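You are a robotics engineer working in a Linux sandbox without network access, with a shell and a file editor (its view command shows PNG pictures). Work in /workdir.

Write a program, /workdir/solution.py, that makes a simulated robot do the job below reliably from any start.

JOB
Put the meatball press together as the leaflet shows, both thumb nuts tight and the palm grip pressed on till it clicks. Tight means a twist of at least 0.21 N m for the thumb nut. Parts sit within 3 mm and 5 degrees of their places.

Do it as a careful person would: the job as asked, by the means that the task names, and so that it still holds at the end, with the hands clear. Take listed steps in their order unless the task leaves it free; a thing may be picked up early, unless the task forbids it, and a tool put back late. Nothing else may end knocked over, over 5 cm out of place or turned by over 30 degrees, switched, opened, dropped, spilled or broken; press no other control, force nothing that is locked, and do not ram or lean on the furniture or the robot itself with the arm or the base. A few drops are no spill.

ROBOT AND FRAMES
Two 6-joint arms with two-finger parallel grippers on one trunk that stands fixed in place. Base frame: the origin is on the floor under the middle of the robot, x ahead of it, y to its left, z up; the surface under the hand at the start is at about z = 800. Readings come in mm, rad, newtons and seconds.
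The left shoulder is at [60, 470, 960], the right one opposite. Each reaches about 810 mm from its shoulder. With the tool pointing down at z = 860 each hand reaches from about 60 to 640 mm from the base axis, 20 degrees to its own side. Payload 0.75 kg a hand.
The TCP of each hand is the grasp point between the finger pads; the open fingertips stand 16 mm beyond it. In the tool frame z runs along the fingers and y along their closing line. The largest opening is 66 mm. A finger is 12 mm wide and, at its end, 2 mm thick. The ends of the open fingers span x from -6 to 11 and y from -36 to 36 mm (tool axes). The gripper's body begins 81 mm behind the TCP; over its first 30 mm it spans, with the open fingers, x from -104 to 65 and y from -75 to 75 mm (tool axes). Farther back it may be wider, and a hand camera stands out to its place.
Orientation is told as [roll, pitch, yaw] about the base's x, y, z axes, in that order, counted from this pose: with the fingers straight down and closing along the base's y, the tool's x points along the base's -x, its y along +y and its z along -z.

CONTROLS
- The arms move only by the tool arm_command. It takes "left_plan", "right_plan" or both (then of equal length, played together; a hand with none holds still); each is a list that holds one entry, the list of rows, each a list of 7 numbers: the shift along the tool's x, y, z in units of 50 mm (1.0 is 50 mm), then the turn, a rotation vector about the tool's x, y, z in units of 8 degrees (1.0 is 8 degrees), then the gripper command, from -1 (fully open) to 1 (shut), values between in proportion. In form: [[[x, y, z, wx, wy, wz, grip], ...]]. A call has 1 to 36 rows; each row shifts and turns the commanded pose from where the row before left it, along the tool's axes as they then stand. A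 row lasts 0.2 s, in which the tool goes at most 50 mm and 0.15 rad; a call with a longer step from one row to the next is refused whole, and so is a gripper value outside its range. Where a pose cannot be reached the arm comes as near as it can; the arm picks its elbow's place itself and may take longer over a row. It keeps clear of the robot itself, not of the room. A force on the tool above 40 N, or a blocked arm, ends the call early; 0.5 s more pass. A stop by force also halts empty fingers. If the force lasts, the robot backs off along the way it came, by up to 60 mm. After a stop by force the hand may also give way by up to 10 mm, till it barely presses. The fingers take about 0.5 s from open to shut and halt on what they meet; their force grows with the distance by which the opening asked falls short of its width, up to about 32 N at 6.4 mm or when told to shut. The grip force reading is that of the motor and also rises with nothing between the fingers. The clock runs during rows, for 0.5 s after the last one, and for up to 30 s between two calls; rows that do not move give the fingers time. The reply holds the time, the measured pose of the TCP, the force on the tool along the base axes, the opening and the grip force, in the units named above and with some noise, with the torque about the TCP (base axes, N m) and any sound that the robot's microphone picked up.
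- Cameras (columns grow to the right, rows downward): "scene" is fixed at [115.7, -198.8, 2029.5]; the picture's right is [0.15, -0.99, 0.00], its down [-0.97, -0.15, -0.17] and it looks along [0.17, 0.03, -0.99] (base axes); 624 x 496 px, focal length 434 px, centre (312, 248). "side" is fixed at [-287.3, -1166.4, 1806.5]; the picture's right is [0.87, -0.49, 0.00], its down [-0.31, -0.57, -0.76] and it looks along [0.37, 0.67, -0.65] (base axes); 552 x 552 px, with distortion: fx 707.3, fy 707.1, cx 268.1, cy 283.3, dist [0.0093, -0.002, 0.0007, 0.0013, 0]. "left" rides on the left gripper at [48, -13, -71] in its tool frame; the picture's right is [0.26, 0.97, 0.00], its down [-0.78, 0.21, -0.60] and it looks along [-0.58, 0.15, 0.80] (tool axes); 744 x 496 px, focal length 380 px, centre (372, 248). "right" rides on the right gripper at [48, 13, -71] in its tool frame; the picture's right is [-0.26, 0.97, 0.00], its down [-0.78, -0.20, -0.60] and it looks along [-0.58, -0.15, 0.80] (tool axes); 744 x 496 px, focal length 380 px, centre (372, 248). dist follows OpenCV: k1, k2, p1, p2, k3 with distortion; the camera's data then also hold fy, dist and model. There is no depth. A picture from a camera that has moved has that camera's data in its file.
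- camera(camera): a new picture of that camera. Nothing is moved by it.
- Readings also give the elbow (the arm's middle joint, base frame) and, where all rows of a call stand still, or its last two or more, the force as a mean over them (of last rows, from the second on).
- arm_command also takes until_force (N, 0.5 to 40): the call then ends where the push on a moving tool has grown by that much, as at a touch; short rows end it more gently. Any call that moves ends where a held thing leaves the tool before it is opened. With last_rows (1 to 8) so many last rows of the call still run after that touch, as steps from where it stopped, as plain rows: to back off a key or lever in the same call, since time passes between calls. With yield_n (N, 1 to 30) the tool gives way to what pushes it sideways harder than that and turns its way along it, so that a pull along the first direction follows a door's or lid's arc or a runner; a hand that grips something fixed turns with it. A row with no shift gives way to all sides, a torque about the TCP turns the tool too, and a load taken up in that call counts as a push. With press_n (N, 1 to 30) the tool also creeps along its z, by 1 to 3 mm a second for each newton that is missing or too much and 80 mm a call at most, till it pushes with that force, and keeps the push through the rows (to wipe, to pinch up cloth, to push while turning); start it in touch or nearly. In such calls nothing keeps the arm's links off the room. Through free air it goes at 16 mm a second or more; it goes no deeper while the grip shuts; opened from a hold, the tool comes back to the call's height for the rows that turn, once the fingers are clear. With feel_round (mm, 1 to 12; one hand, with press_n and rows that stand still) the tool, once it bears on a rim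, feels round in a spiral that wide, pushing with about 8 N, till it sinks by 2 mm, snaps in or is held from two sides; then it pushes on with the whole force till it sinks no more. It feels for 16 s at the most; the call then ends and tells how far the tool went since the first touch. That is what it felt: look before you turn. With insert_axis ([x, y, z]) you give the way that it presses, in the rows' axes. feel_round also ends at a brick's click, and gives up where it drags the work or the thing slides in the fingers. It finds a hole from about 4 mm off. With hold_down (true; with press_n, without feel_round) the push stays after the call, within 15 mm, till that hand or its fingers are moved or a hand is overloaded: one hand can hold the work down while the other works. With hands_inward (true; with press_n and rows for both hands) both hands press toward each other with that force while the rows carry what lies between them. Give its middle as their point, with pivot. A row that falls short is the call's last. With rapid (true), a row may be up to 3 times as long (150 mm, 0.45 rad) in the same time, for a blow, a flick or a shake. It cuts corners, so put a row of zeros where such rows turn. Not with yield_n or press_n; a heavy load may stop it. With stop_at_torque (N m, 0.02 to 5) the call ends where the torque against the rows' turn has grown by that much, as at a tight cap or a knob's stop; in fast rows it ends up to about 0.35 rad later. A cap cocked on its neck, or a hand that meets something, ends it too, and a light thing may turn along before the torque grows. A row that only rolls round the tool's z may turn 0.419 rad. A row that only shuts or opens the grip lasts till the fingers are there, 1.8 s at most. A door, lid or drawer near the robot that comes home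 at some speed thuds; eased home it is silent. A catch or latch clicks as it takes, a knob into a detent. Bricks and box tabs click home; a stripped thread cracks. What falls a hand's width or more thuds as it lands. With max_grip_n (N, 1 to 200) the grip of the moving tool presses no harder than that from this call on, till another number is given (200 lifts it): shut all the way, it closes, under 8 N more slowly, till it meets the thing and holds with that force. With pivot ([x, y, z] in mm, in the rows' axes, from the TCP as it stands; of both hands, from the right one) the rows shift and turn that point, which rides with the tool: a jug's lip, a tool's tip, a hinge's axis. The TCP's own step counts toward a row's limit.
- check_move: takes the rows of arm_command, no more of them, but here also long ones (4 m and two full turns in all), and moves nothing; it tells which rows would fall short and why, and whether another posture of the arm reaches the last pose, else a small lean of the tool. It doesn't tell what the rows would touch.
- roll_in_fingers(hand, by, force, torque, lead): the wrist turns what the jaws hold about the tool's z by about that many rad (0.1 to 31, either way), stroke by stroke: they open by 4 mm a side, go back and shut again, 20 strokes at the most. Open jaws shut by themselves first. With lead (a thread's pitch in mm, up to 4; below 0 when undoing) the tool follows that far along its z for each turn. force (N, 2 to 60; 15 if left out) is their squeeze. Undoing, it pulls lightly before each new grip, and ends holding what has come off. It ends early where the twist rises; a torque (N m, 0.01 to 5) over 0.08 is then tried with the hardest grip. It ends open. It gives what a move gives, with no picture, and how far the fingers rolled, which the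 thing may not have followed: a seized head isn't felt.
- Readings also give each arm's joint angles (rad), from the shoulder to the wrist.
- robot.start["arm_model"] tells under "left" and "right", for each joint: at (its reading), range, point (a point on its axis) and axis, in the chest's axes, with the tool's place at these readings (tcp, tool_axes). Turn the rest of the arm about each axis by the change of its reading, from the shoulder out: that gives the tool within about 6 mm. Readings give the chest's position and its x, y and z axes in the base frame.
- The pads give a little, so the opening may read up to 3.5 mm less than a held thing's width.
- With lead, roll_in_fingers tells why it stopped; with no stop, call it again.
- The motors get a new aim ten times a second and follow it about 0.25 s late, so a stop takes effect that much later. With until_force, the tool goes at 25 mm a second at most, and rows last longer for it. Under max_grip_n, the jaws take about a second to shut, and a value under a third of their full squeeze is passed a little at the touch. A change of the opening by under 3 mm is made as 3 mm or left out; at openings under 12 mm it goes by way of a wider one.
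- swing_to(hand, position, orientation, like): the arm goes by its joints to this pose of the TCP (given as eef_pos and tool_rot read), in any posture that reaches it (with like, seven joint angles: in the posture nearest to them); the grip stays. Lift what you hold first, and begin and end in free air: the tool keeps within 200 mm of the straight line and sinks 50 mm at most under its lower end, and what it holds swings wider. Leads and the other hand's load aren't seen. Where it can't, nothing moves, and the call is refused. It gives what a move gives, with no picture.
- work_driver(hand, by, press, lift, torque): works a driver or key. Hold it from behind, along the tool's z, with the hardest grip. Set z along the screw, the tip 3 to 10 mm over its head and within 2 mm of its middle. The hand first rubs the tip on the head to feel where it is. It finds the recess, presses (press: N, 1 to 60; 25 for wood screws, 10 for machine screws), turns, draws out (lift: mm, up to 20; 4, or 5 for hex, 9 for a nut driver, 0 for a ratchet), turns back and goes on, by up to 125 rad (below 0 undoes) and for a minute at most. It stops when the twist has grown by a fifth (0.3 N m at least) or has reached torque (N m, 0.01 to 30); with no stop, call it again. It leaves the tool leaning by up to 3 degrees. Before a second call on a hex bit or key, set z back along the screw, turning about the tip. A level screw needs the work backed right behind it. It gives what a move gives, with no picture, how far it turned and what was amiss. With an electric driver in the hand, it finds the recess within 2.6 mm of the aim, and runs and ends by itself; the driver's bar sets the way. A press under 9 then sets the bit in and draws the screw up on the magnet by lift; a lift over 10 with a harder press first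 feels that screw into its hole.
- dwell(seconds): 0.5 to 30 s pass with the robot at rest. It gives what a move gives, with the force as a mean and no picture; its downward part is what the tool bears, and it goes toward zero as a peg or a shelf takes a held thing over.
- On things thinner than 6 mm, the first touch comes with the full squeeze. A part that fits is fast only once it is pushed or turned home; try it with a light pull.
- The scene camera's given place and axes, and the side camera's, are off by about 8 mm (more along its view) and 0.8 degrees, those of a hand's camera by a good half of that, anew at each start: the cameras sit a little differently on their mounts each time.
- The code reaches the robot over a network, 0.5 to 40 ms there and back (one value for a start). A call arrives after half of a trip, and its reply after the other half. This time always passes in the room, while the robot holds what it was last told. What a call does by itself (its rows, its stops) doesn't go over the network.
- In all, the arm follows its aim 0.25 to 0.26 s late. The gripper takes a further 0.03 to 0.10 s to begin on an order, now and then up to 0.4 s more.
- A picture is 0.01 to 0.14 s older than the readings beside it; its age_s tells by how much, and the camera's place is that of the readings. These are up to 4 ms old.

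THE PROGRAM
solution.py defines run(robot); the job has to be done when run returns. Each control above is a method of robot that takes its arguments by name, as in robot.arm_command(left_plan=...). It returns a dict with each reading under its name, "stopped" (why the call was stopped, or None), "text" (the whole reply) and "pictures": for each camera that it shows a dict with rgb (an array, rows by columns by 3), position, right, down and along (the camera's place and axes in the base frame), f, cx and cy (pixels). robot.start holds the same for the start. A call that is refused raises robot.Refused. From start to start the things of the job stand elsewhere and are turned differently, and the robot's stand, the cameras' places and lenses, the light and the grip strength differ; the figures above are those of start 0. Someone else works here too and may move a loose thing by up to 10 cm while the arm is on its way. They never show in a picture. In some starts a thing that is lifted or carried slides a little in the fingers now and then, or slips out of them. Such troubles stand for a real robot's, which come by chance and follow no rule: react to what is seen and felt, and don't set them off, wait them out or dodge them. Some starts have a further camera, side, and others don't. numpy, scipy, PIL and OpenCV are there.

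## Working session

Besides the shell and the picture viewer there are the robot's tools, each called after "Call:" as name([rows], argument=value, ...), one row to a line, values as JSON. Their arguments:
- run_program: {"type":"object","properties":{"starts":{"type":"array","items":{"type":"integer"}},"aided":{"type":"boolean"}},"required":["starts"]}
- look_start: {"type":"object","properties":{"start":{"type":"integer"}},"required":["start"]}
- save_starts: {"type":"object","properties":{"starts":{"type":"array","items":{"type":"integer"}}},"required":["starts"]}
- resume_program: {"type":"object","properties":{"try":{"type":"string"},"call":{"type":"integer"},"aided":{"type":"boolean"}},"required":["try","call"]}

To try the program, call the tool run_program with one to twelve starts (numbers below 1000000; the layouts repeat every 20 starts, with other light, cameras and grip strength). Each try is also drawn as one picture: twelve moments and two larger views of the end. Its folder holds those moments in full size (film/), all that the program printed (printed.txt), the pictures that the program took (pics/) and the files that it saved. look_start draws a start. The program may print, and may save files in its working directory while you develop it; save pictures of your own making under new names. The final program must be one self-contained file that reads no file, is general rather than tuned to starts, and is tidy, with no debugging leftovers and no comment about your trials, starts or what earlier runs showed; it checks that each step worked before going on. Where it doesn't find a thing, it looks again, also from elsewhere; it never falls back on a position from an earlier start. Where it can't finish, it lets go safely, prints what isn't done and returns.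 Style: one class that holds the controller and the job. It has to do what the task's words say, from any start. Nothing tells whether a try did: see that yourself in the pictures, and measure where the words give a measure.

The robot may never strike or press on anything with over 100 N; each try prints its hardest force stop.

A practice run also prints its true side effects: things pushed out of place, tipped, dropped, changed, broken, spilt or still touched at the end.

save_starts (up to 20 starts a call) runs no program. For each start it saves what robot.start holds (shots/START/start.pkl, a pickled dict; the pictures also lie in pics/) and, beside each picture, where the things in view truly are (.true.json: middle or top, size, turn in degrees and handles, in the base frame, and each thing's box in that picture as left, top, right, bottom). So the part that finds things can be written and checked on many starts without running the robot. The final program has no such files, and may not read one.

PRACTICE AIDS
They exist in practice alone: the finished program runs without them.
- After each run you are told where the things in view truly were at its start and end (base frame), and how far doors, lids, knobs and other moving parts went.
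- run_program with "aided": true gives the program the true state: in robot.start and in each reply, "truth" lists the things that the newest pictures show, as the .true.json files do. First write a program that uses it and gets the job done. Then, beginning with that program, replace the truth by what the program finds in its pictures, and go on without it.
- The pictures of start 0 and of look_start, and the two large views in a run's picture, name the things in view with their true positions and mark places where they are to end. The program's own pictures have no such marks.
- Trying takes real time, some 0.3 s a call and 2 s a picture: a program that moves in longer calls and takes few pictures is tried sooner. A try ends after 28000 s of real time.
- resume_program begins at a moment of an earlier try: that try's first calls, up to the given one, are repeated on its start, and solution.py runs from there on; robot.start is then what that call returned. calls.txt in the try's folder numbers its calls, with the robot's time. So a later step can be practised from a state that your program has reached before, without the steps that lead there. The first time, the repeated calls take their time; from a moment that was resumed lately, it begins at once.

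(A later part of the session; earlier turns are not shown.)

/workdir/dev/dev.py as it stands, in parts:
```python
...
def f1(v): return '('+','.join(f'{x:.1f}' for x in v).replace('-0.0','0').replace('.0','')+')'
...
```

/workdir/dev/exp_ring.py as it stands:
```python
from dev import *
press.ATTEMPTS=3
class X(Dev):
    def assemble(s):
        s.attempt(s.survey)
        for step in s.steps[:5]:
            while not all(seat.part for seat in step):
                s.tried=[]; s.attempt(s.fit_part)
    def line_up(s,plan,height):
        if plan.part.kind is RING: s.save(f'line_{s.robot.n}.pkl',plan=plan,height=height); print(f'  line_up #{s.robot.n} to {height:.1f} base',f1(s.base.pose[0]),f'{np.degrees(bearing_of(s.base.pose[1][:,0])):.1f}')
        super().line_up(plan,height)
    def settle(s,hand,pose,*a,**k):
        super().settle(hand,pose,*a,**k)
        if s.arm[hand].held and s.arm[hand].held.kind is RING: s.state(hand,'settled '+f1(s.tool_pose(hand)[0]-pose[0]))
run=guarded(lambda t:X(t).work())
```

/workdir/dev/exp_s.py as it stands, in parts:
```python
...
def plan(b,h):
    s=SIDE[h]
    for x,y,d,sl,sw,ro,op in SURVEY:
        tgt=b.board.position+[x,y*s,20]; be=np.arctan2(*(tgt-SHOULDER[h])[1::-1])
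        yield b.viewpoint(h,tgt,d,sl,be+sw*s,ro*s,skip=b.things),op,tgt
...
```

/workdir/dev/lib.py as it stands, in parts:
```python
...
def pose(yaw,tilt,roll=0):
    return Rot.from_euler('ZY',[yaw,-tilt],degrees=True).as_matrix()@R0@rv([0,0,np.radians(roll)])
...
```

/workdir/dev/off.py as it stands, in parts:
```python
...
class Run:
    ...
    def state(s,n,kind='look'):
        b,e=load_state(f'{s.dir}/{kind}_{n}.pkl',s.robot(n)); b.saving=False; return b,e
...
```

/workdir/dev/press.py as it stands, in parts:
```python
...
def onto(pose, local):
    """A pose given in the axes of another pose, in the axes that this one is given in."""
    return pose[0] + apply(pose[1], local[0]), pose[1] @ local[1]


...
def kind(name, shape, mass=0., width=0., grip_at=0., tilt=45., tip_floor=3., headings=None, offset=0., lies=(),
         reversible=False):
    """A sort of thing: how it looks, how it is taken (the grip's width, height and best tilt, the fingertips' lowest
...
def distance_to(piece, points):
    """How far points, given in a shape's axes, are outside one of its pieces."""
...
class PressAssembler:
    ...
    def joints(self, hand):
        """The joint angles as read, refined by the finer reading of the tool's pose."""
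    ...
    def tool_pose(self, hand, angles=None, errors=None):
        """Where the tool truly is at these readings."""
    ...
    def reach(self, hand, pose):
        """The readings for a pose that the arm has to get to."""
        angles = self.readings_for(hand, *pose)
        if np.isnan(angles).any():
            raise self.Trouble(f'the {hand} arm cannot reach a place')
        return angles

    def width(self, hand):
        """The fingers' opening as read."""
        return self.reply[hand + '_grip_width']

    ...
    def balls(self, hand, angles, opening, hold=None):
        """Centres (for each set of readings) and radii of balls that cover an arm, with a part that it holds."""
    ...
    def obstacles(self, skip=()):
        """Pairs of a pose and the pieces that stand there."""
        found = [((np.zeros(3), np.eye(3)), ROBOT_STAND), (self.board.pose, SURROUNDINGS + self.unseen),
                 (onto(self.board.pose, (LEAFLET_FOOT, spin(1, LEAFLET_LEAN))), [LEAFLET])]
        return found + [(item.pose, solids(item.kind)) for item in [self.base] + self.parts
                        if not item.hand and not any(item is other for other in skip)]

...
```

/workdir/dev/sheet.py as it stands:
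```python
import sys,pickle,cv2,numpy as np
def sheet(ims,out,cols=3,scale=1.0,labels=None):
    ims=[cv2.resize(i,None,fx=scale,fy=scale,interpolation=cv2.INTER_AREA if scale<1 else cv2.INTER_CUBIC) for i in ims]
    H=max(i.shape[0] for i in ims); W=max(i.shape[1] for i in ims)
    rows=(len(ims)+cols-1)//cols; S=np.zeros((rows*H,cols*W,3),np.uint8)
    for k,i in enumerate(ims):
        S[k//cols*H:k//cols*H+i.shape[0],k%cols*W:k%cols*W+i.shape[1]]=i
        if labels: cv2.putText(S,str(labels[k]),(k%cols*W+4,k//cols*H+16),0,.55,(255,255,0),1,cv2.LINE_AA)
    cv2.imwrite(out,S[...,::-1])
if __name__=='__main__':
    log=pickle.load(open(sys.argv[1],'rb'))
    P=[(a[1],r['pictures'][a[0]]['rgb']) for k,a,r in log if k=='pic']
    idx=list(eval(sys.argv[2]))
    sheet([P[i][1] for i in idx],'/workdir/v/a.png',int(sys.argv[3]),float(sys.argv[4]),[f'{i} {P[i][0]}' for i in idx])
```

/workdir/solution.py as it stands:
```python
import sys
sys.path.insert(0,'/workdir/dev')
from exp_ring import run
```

```bash
cd /workdir/dev; export OPENBLAS_NUM_THREADS=1; cat > t_blk.py <<'EOF'
from off import *
R=Run('042_start221')
b,e=R.state(444,'line'); plan=e.plan; hand='right'
def why(a,hold=None):
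    c,r=b.balls(hand,a[None],b.width(hand),hold); out=[]
    names=['stand','board','leaflet']+[i.kind.name for i in [b.base]+b.parts if not i.hand]
    for k,((p,ax),pieces) in enumerate(b.obstacles()):
        for j,piece in enumerate(pieces):
            d=distance_to(piece,(c[0]-p)@ax)-r
            if d.min()<14:
                P,A=b.tool_pose(hand,a); out.append((round(float(d.min()),1),names[k],j,f1((c[0][d.argmin()]-P)@A)))
    return sorted(out)[:5]
t=b.reach(hand,b.aim(plan,e.height)); print('target',t.round(3).tolist(),why(t)); P,A=b.tool_pose(hand,t); print(P-b.base.pose[0],A.round(2).tolist())
print('ring in tool',plan.part.pose[0],'tips',[onto((P,A),(np.array([x,y,16.]),np.eye(3)))[0]-b.base.pose[0] for x in(-1.6,8.3) for y in (-3,3)])
for n,k,a,r in R.log:
    if 406<=n<=471 and k!='camera':
        b.reply=r; q=b.joints(hand); rows=np.array(a['right_plan'][0]) if 'right_plan' in a else np.zeros((1,7))
        print(n,k[:5],len(rows),'cmd',f1(A@rows[:,:3].sum(0)*50),'at',f1(b.tool_pose(hand,q)[0]-P),'dq',((q-t)*1000).round().astype(int).tolist(),'F',f1(r['right_force']),'M',np.round(r['right_moment'],2).tolist())
EOF
python3 t_blk.py 2>&1 | cut -c1-330
```

```text
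target [0.896, 0.717, 0.988, 0.446, 1.113, 2.216] [(-4.9, 'base', 5, '(-6,12.8,-86.5)'), (-1.5, 'base', 3, '(-6,12.8,-86.5)'), (1.8, 'brass die', 3, '(-0.7,3.1,15)'), (2.5, 'brass die', 2, '(-0.7,3.1,15)'), (13.5, 'brass die', 1, '(-0.7,3.1,15)')]
[-21.8  -9.9 123.3] [[-0.16, 0.98, -0.07], [0.86, 0.18, 0.48], [0.49, 0.02, -0.87]]
ring in tool [-3.1 22.4 18. ] tips [array([-25.7,  -4.1, 108.5]), array([-19.8,  -3. , 108.6]), array([-27.3,   4.4, 113.4]), array([-21.4,   5.5, 113.5])]
407 dwell 1 cmd (0,0,0) at (-1,-0.8,32) dq [21, 72, -271, -107, 263, 131] F (-5.7,-7.3,-0.7) M [-0.06, 0.0, 0.03]
408 arm_c 4 cmd (0.6,2,-19.6) at (0.2,-0.3,0.3) dq [25, 72, -166, -114, 158, 111] F (12.5,16,0.4) M [-0.13, 0.2, 0.09]
409 arm_c 2 cmd (0.4,-1.2,4.4) at (-0.7,0.4,1.7) dq [26, 68, -164, -111, 156, 111] F (8.2,12.1,-1.4) M [0.1, -0.17, -0.08]
410 arm_c 2 cmd (0.4,-1.8,2.5) at (-0.1,-0.7,5.8) dq [23, 62, -164, -109, 160, 102] F (9.1,12.8,-0.5) M [0.17, -0.1, -0.07]
411 arm_c 2 cmd (0.2,1.3,-7.6) at (-0.4,-1.5,3.1) dq [23, 57, -146, -109, 147, 102] F (10.7,14.8,2.4) M [-0.1, 0.09, 0.1]
412 arm_c 2 cmd (-0.1,2.2,-3.2) at (-0.6,-1,6.3) dq [24, 57, -157, -109, 156, 104] F (-8.3,-10.3,-3.5) M [0.21, -0.09, -0.06]
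413 arm_c 2 cmd (0.5,0.6,-1.7) at (-0.4,-0.7,6.8) dq [24, 57, -158, -109, 155, 104] F (-8.3,-10.1,-0.7) M [-0.04, 0.01, 0.01]
414 arm_c 2 cmd (0.4,0.3,-2.2) at (0.9,-0.2,5.3) dq [24, 68, -176, -114, 166, 107] F (-10.7,-13,-2.5) M [0.25, -0.08, -0.06]
415 arm_c 2 cmd (-2.2,-1.8,9.9) at (0,0.2,1.8) dq [24, 67, -160, -107, 152, 104] F (9.6,13.1,0.5) M [0.0, -0.12, 0.02]
416 dwell 1 cmd (0,0,0) at (-0.2,0.1,1.8) dq [24, 66, -159, -107, 152, 104] F (9.6,11.9,-0.2) M [0.04, -0.07, -0.03]
418 dwell 1 cmd (0,0,0) at (-0.3,0,2.1) dq [24, 65, -159, -107, 152, 104] F (9.3,11.5,-0.1) M [0.03, -0.08, -0.01]
420 dwell 1 cmd (0,0,0) at (-0.3,-0.2,2.6) dq [24, 64, -157, -107, 151, 104] F (8.2,10.4,-1.1) M [0.05, -0.08, -0.02]
421 arm_c 2 cmd (1.6,-0.9,4.4) at (0,-1.2,5) dq [10, 9, -47, -50, 50, 51] F (11.5,15.1,0.7) M [-0.21, 0.04, 0.08]
422 arm_c 2 cmd (0.6,2.1,-11.8) at (-1.9,-0.2,8.1) dq [9, 11, -58, -38, 65, 46] F (-8.9,-10.9,-1.5) M [0.05, -0.16, -0.11]
423 arm_c 2 cmd (3.2,0.7,-3.1) at (1.2,1.2,5.5) dq [8, 25, -75, -43, 66, 44] F (-9.5,-12.1,-2.1) M [0.17, -0.03, -0.11]
424 arm_c 2 cmd (-3.8,-3,11.2) at (-0.4,-0.6,1.9) dq [8, 23, -62, -43, 65, 49] F (12.6,14.1,0.6) M [0.03, -0.01, 0.02]
425 arm_c 2 cmd (-0.1,0.5,2.8) at (0.1,-0.9,5.1) dq [7, 16, -59, -43, 62, 48] F (11.9,15.1,-0.9) M [-0.11, 0.17, 0.05]
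426 arm_c 2 cmd (0.2,2.6,-13) at (-0.2,-0.8,5.8) dq [8, 16, -61, -43, 65, 41] F (-4.2,-7.5,-0.5) M [-0.1, 0.03, 0.03]
427 arm_c 2 cmd (0.6,1.3,-0.8) at (0.3,0.7,5.2) dq [9, 18, -62, -43, 58, 48] F (-8.8,-11.7,-1.6) M [-0.06, 0.13, 0.1]
428 arm_c 2 cmd (-0.5,-2.5,-1.8) at (-0.1,-0.9,4.1) dq [8, 21, -65, -46, 69, 53] F (-5.4,-6.8,-0.2) M [0.08, -0.01, -0.02]
429 dwell 1 cmd (0,0,0) at (-0.1,-0.9,4) dq [8, 21, -65, -46, 69, 53] F (-4.1,-6.5,0.5) M [0.0, 0.03, -0.05]
431 dwell 1 cmd (0,0,0) at (-0.1,-0.8,3.9) dq [9, 21, -66, -48, 69, 53] F (-4.4,-6.2,-1.3) M [0.06, 0.04, -0.04]
433 dwell 1 cmd (0,0,0) at (-0.1,-0.8,3.8) dq [9, 21, -66, -48, 69, 53] F (-3.8,-4.7,-0.1) M [0.01, 0.03, 0.0]
434 arm_c 2 cmd (0.2,-0.5,8) at (-1,2,0.4) dq [8, 13, -32, -22, 25, 15] F (10.5,15.7,0.4) M [-0.48, 0.09, 0.22]
435 arm_c 2 cmd (1.5,-2.5,0.1) at (-1.1,2,0.5) dq [8, 13, -31, -22, 25, 18] F (7.7,13.4,-1.1) M [-0.16, 0.04, 0.09]
436 arm_c 2 cmd (1.3,-2.2,0.2) at (-3.1,1.1,1.1) dq [10, 4, -17, -22, 20, 11] F (12.6,19.1,1.3) M [-0.57, 0.18, 0.33]
437 arm_c 2 cmd (4.2,-0.3,-12.9) at (-3.6,1.2,1.6) dq [10, 4, -17, -20, 21, 20] F (-9.7,-7.1,-0.9) M [-0.15, -0.2, 0.0]
438 arm_c 2 cmd (3.8,-1.3,-0.7) at (-3.7,0.8,1.5) dq [10, 4, -19, -20, 25, 20] F (-10.5,-6.4,1.7) M [-0.1, -0.35, -0.12]
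439 arm_c 2 cmd (4.1,-0.7,-0.6) at (-1.3,1,0.4) dq [9, 14, -35, -29, 33, 27] F (-8.3,-2.8,3) M [-0.44, -0.09, 0.03]
440 arm_c 2 cmd (-17.3,9.7,0.9) at (-1,2.3,-0.1) dq [8, 19, -42, -25, 34, 23] F (-9,-12.8,0.2) M [0.07, -0.2, -0.15]
441 dwell 1 cmd (0,0,0) at (-0.8,2.4,-0.1) dq [8, 20, -44, -25, 35, 23] F (-8.8,-11.9,-0.6) M [0.08, -0.23, -0.06]
443 dwell 1 cmd (0,0,0) at (-0.8,2.4,-0.1) dq [8, 20, -44, -25, 34, 23] F (-8.4,-10,0.3) M [0.06, -0.15, -0.07]
445 dwell 1 cmd (0,0,0) at (-0.6,2.6,-0.1) dq [8, 21, -45, -25, 35, 23] F (-6.7,-8.9,-0.4) M [0.06, -0.12, -0.07]
446 arm_c 2 cmd (1,-4.4,10.2) at (-1.6,3.5,0.1) dq [7, 4, -7, -3, -5, -10] F (12.8,19.2,3.6) M [-0.99, 0.16, 0.39]
447 arm_c 2 cmd (0.9,-4.2,-0.3) at (-5.8,2.9,0.7) dq [8, -3, 5, 10, -1, -12] F (9.8,17.3,1.6) M [-0.46, -0.1, 0.26]
448 arm_c 2 cmd (8.6,-1.1,-11.9) at (-5.8,2.8,0.6) dq [8, -3, 5, 8, -1, -10] F (-0.6,4.3,4.9) M [-0.7, 0.06, 0.31]
449 arm_c 2 cmd (-17,8.5,12.4) at (-6.3,2.9,0.5) dq [9, -4, 7, 8, -2, -10] F (-0.4,1.2,-2.3) M [0.15, -0.15, -0.06]
450 dwell 1 cmd (0,0,0) at (-6.1,3.1,0.9) dq [9, -4, 7, 8, -4, -8] F (8,9.4,0.8) M [-0.15, 0.14, 0.09]
452 dwell 1 cmd (0,0,0) at (-6.1,3.2,0.8) dq [9, -5, 8, 8, -5, -8] F (7.6,9.1,1) M [-0.17, 0.16, 0.11]
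454 dwell 1 cmd (0,0,0) at (-6.3,3.1,0.8) dq [10, -5, 9, 8, -5, -8] F (6.2,7.2,-0.3) M [-0.13, 0.11, 0.07]
455 arm_c 2 cmd (9.3,-3,-10.2) at (-5.8,2.5,0.5) dq [8, 2, -5, 4, 11, -5] F (-9.4,-10.7,0.6) M [0.11, -0.11, -0.09]
456 arm_c 2 cmd (5.3,-4.4,-5.8) at (-4,3.8,-0.1) dq [8, 3, -3, 3, -3, 1] F (4.8,8.4,10.1) M [-0.68, -0.23, 0.05]
457 arm_c 2 cmd (3.8,-3,10.8) at (-4.8,3.1,-0.1) dq [8, 2, -4, 3, 4, -10] F (-1.7,3.7,-0.6) M [-0.54, -0.03, 0.29]
458 arm_c 2 cmd (-16.2,11.4,-5.3) at (-5.3,3.1,0) dq [9, 2, -4, 4, 5, -13] F (-2.2,-3.5,1.5) M [-0.09, -0.01, 0.03]
459 dwell 1 cmd (0,0,0) at (-5.5,3.1,-0.1) dq [8, 3, -3, 6, 6, -13] F (-2.5,-2.8,1.1) M [-0.12, -0.06, 0.04]
461 dwell 1 cmd (0,0,0) at (-5.5,3.1,-0.2) dq [8, 3, -4, 6, 6, -13] F (-1.8,-2.5,2.5) M [-0.15, -0.06, 0.09]
463 dwell 1 cmd (0,0,0) at (-5.4,3.2,-0.2) dq [8, 3, -4, 6, 5, -13] F (-1,-3.7,2) M [-0.15, -0.01, 0.08]
464 arm_c 2 cmd (5.8,-4.8,1.5) at (-5.5,3.6,0.1) dq [6, 4, -4, 15, 5, -8] F (-0.2,1.9,2.6) M [-0.29, -0.1, 0.11]
465 arm_c 2 cmd (5.2,-2.8,8.5) at (-5.2,4,0.1) dq [6, 3, -2, 17, 0, -3] F (7.3,14.2,1.1) M [-0.36, 0.06, 0.17]
466 arm_c 2 cmd (4.7,-4.5,-0.6) at (-5.5,3.7,0.2) dq [6, -1, 5, 18, -5, -24] F (0,8.2,-1.7) M [-0.59, 0.02, 0.31]
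467 arm_c 2 cmd (-17.4,11.9,0.9) at (-5.7,3.7,0.3) dq [7, -2, 7, 18, -6, -26] F (0.7,0,-0.9) M [-0.06, 0.14, 0.06]
468 dwell 1 cmd (0,0,0) at (-5.6,3.9,0.5) dq [7, -1, 5, 18, -5, -26] F (0.7,-0.4,-0.1) M [-0.05, 0.13, 0.06]
470 dwell 1 cmd (0,0,0) at (-5.7,3.9,0.7) dq [7, -2, 5, 18, -5, -26] F (0.4,0.6,0) M [-0.08, 0.08, 0.07]
```

```bash
cd /workdir/dev; sed -n 215,262p src/07_shapes.py; cat src/05_geom.py | sed -n 1,75p; cd ../runs; for d in 03[2367]_start* 042*; do awk -v d=$d '/^== /{k=$2" "$3} /release at/{p=2; s=""; next} p>0&&/^  #/{s=s" "$4; p--; if(p==0&&k=="seal ring") printf "%s;", s}' $d/trace.txt; done
```

```text
    rays = points - eye
    rays[np.abs(rays) < 1e-9] = 1e-9
    first = np.full(len(points), np.inf)
    for piece in pieces:
        start, half = eye - piece.centre, piece.half + grow
        enter, leave = (-np.sign(rays) * half - start) / rays, (np.sign(rays) * half - start) / rays
        if piece.form == 'drum':
            length, towards = (rays[:, :2]**2).sum(1), -rays[:, :2] @ start[:2]
            root = np.sqrt(np.maximum(towards**2 - length * (start[:2] @ start[:2] - half[0]**2), 0))
            enter[:, 0], leave[:, 0] = (towards - root) / length, (towards + root) / length
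        enter, leave = enter.max(1), leave.min(1)
        first = np.minimum(first, np.where((enter < leave) & (leave > 0), enter, np.inf))
    return first


def ground_heights(things):
    """How high a part would rest at each mm round the board's middle: on the ground or on these (pose, pieces)."""
    heights = np.zeros((1201, 1801), np.float32)
    for (position, axes), pieces in [((np.zeros(3), np.eye(3)), GROUND[1:])] + things:
        for piece in pieces:
            corners = piece.centre + piece.half * [[1, 1, 1], [1, -1, 1], [-1, -1, 1], [-1, 1, 1]]
            rim = position + (border(piece)[0] + UP * piece.half[2] if piece.form == 'drum' else corners) @ axes.T
            face = cv2.fillConvexPoly(np.zeros_like(heights), np.rint(rim[:, 1::-1] + [900, 600]).astype(np.int32),
                                      rim[:, 2].mean())
            np.maximum(heights, face, out=heights)
    return heights


def resting_poses(sort, places, axes, ground):
    """How a part, turned like this, comes to rest with its middle over each of these places, in the board's axes."""
    rims = [(border(piece, 3. + sort.radius / 40)[0] - piece.centre) * [share, 1, 1] + piece.centre
            + UP * end * piece.half[2] for piece in solids(sort) for share in (1, .4) for end in (-1, 1)]
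    feet = (np.vstack(rims) - sort.middle) @ axes.T
    feet = feet[feet[:, 2] < feet[:, 2].min() + 6.2]
    below = ground[tuple((feet[:, i, None] + places[:, i] + ground.shape[i] / 2).astype(int) for i in (0, 1))]
    leans = np.zeros((1, 3))
    if np.ptp(below, axis=0).any() and sort.height < 2 * sort.radius and abs(axes[2, 2]) > .9:
        steepest = np.minimum(7 / sort.shape[0].half[1::-1], .48)
        leans = np.kron(np.linspace(-1, 1, 17)[:, None], np.eye(3)[:2] * steepest[:, None]) @ axes.T
    leanings = turn(leans)
    heights = np.stack([(below - (feet @ rise).astype(np.float32)[:, None]).max(0) for rise in leanings[:, 2]], 1)
    best = np.argmin(heights + np.abs(leans).sum(1) * 3, 1)
    middles = np.c_[places, heights[np.arange(len(places)), best]]
    return middles - leanings[best] @ axes @ sort.middle, leanings[best] @ axes

# ---------------------------------------------------------------- geometry

def turn(vector):
    """The rotation matrix of a rotation vector."""
    return Rotation.from_rotvec(vector).as_matrix()


def turn_vector(axes):
    """The rotation vector of a rotation matrix."""
    return Rotation.from_matrix(axes).as_rotvec()


def spin(axis, angle):
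    """Rotation matrices about a coordinate axis."""
    angle = np.asarray(angle, float)
    i, j = (axis + 1) % 3, (axis + 2) % 3
    out = np.zeros(angle.shape + (3, 3))
    out[..., axis, axis] = 1
    out[..., i, i] = out[..., j, j] = np.cos(angle)
    out[..., j, i] = np.sin(angle)
    out[..., i, j] = -out[..., j, i]
    return out


def apply(axes, vector):
    """Rotates vectors, each by its own matrix."""
    return (axes @ np.asarray(vector, float)[..., None])[..., 0]


def wrap(angle, period=2 * np.pi):
    """An angle brought to within half a period of zero."""
    return (angle + period / 2) % period - period / 2


def onto(pose, local):
    """A pose given in the axes of another pose, in the axes that this one is given in."""
    return pose[0] + apply(pose[1], local[0]), pose[1] @ local[1]


def inverse(pose):
    """The pose that undoes this one."""
    back = np.swapaxes(pose[1], -1, -2)
    return -apply(back, pose[0]), back


def raised(pose, height):
    """A pose shifted upwards."""
    return pose[0] + UP * height, pose[1]


def backed(pose, distance):
    """A tool's pose drawn back along its fingers."""
    return pose[0] - distance * pose[1][..., 2], pose[1]


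def bearing_of(vector):
    """A vector's direction as seen from above."""
    return np.arctan2(vector[..., 1], vector[..., 0])


def lean_of(axes):
    """How many degrees the z axis is off the vertical."""
    return np.degrees(np.arccos(np.clip(axes[..., 2, 2], -1, 1)))


def twisted(pose, twist):
    """A pose shifted and turned about its own origin."""
    return pose[0] + twist[..., :3], turn(twist[..., 3:]) @ pose[1]


def carry(lever):
    """The matrix that gives, from the twist at one point, the twist at a point that much farther on."""
    matrix = np.eye(6)
    matrix[:3, 3:] = np.cross(lever, np.eye(3))
 65/26/s2 81/39/s7; 73/28/s5 74/42/s7; 70/28/s2 64/31/s2; 50/18/s4 66/18/s1; 73/26/s5 73/29/s5; 71/26/s3 72/31/s3; 66/28/s2 53/33/s8; 72/27/s6 70/25/s0; 69/25/s3 68/27/s11; 65/28/s4 67/32/s2; 70/27/s2 69/36/s7; 64/27/s1 76/37/s3; 66/26/s2 76/32/s2; 71/22/s6 74/28/s1; 55/16/s1 79/34/s1; 71/29/s2 74/33/s2; 71/28/s2 65/34/s3; 71/28/s3 72/40/s2; 13/6/s3! 38/15/s4; 73/31/s2 78/37/s3;
```

```bash
cd /workdir && cp dev/final_041.py solution.py && wc -l solution.py && ls dev dev/src && wc -l dev/src/* && diff -r dev/src dev/src_041 && echo same
```

```text
2066 solution.py
dev:
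__pycache__
an1.py
an2.py
an3.py
an4.py
ba.py
build.py
cal1.py
cal8.py
calls.py
clumsy.py
dev.py
devbot.py
e36.py
ed.py
exp_a.py
exp_b.py
exp_c.py
exp_cal.py
exp_fric.py
exp_n.py
exp_nudge.py
exp_p.py
exp_q.py
exp_ring.py
exp_s.py
exp_servo.py
exp_servo2.py
ffit.py
final_035.py
final_038.py
final_041.py
fing.py
fing2.py
fz.py
grip1.py
kfit.py
kfit2.py
kin.py
leaf.py
lib.py
off.py
old
ov.py
pics.py
pr.py
press.py
prof.py
replay.py
room.py
sag.py
seq.py
shape_fit.py
shapes.py
sheet.py
src
src_029
src_030
src_032
src_034
src_035
src_038
src_041
t1.out
t1.py
t2.out
t2.py
t_any.py
t_arr.py
t_arr0.py
t_blk.py
t_cal.py
t_cov.py
t_cr.py
t_cramp.py
t_det.py
t_det2.py
t_end.py
t_f.py
t_fa.py
t_fa2.py
t_flip.py
t_hist.py
t_lim.py
t_low.py
t_moved.py
t_nut.py
t_plan.py
t_prof.py
t_rect.py
t_shift.py
t_slide.py
t_slips.py
t_stat.py
t_tint.py
tidy1.py
tidy2.py
top.py
tr.py
two.py
vis.py
wrap.py
z.py

dev/src:
00_head.py
05_geom.py
07_shapes.py
08_pictures.py
10_class.py
20_motion.py
30_plan.py
35_views.py
40_belief.py
45_search.py
50_handling.py
60_nuts.py
70_job.py
99_tail.py
    46 dev/src/00_head.py
   133 dev/src/05_geom.py
   258 dev/src/07_shapes.py
   259 dev/src/08_pictures.py
    23 dev/src/10_class.py
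   158 dev/src/20_motion.py
   290 dev/src/30_plan.py
    37 dev/src/35_views.py
   298 dev/src/40_belief.py
   108 dev/src/45_search.py
   278 dev/src/50_handling.py
    81 dev/src/60_nuts.py
    92 dev/src/70_job.py
     5 dev/src/99_tail.py
  2066 total
same
```

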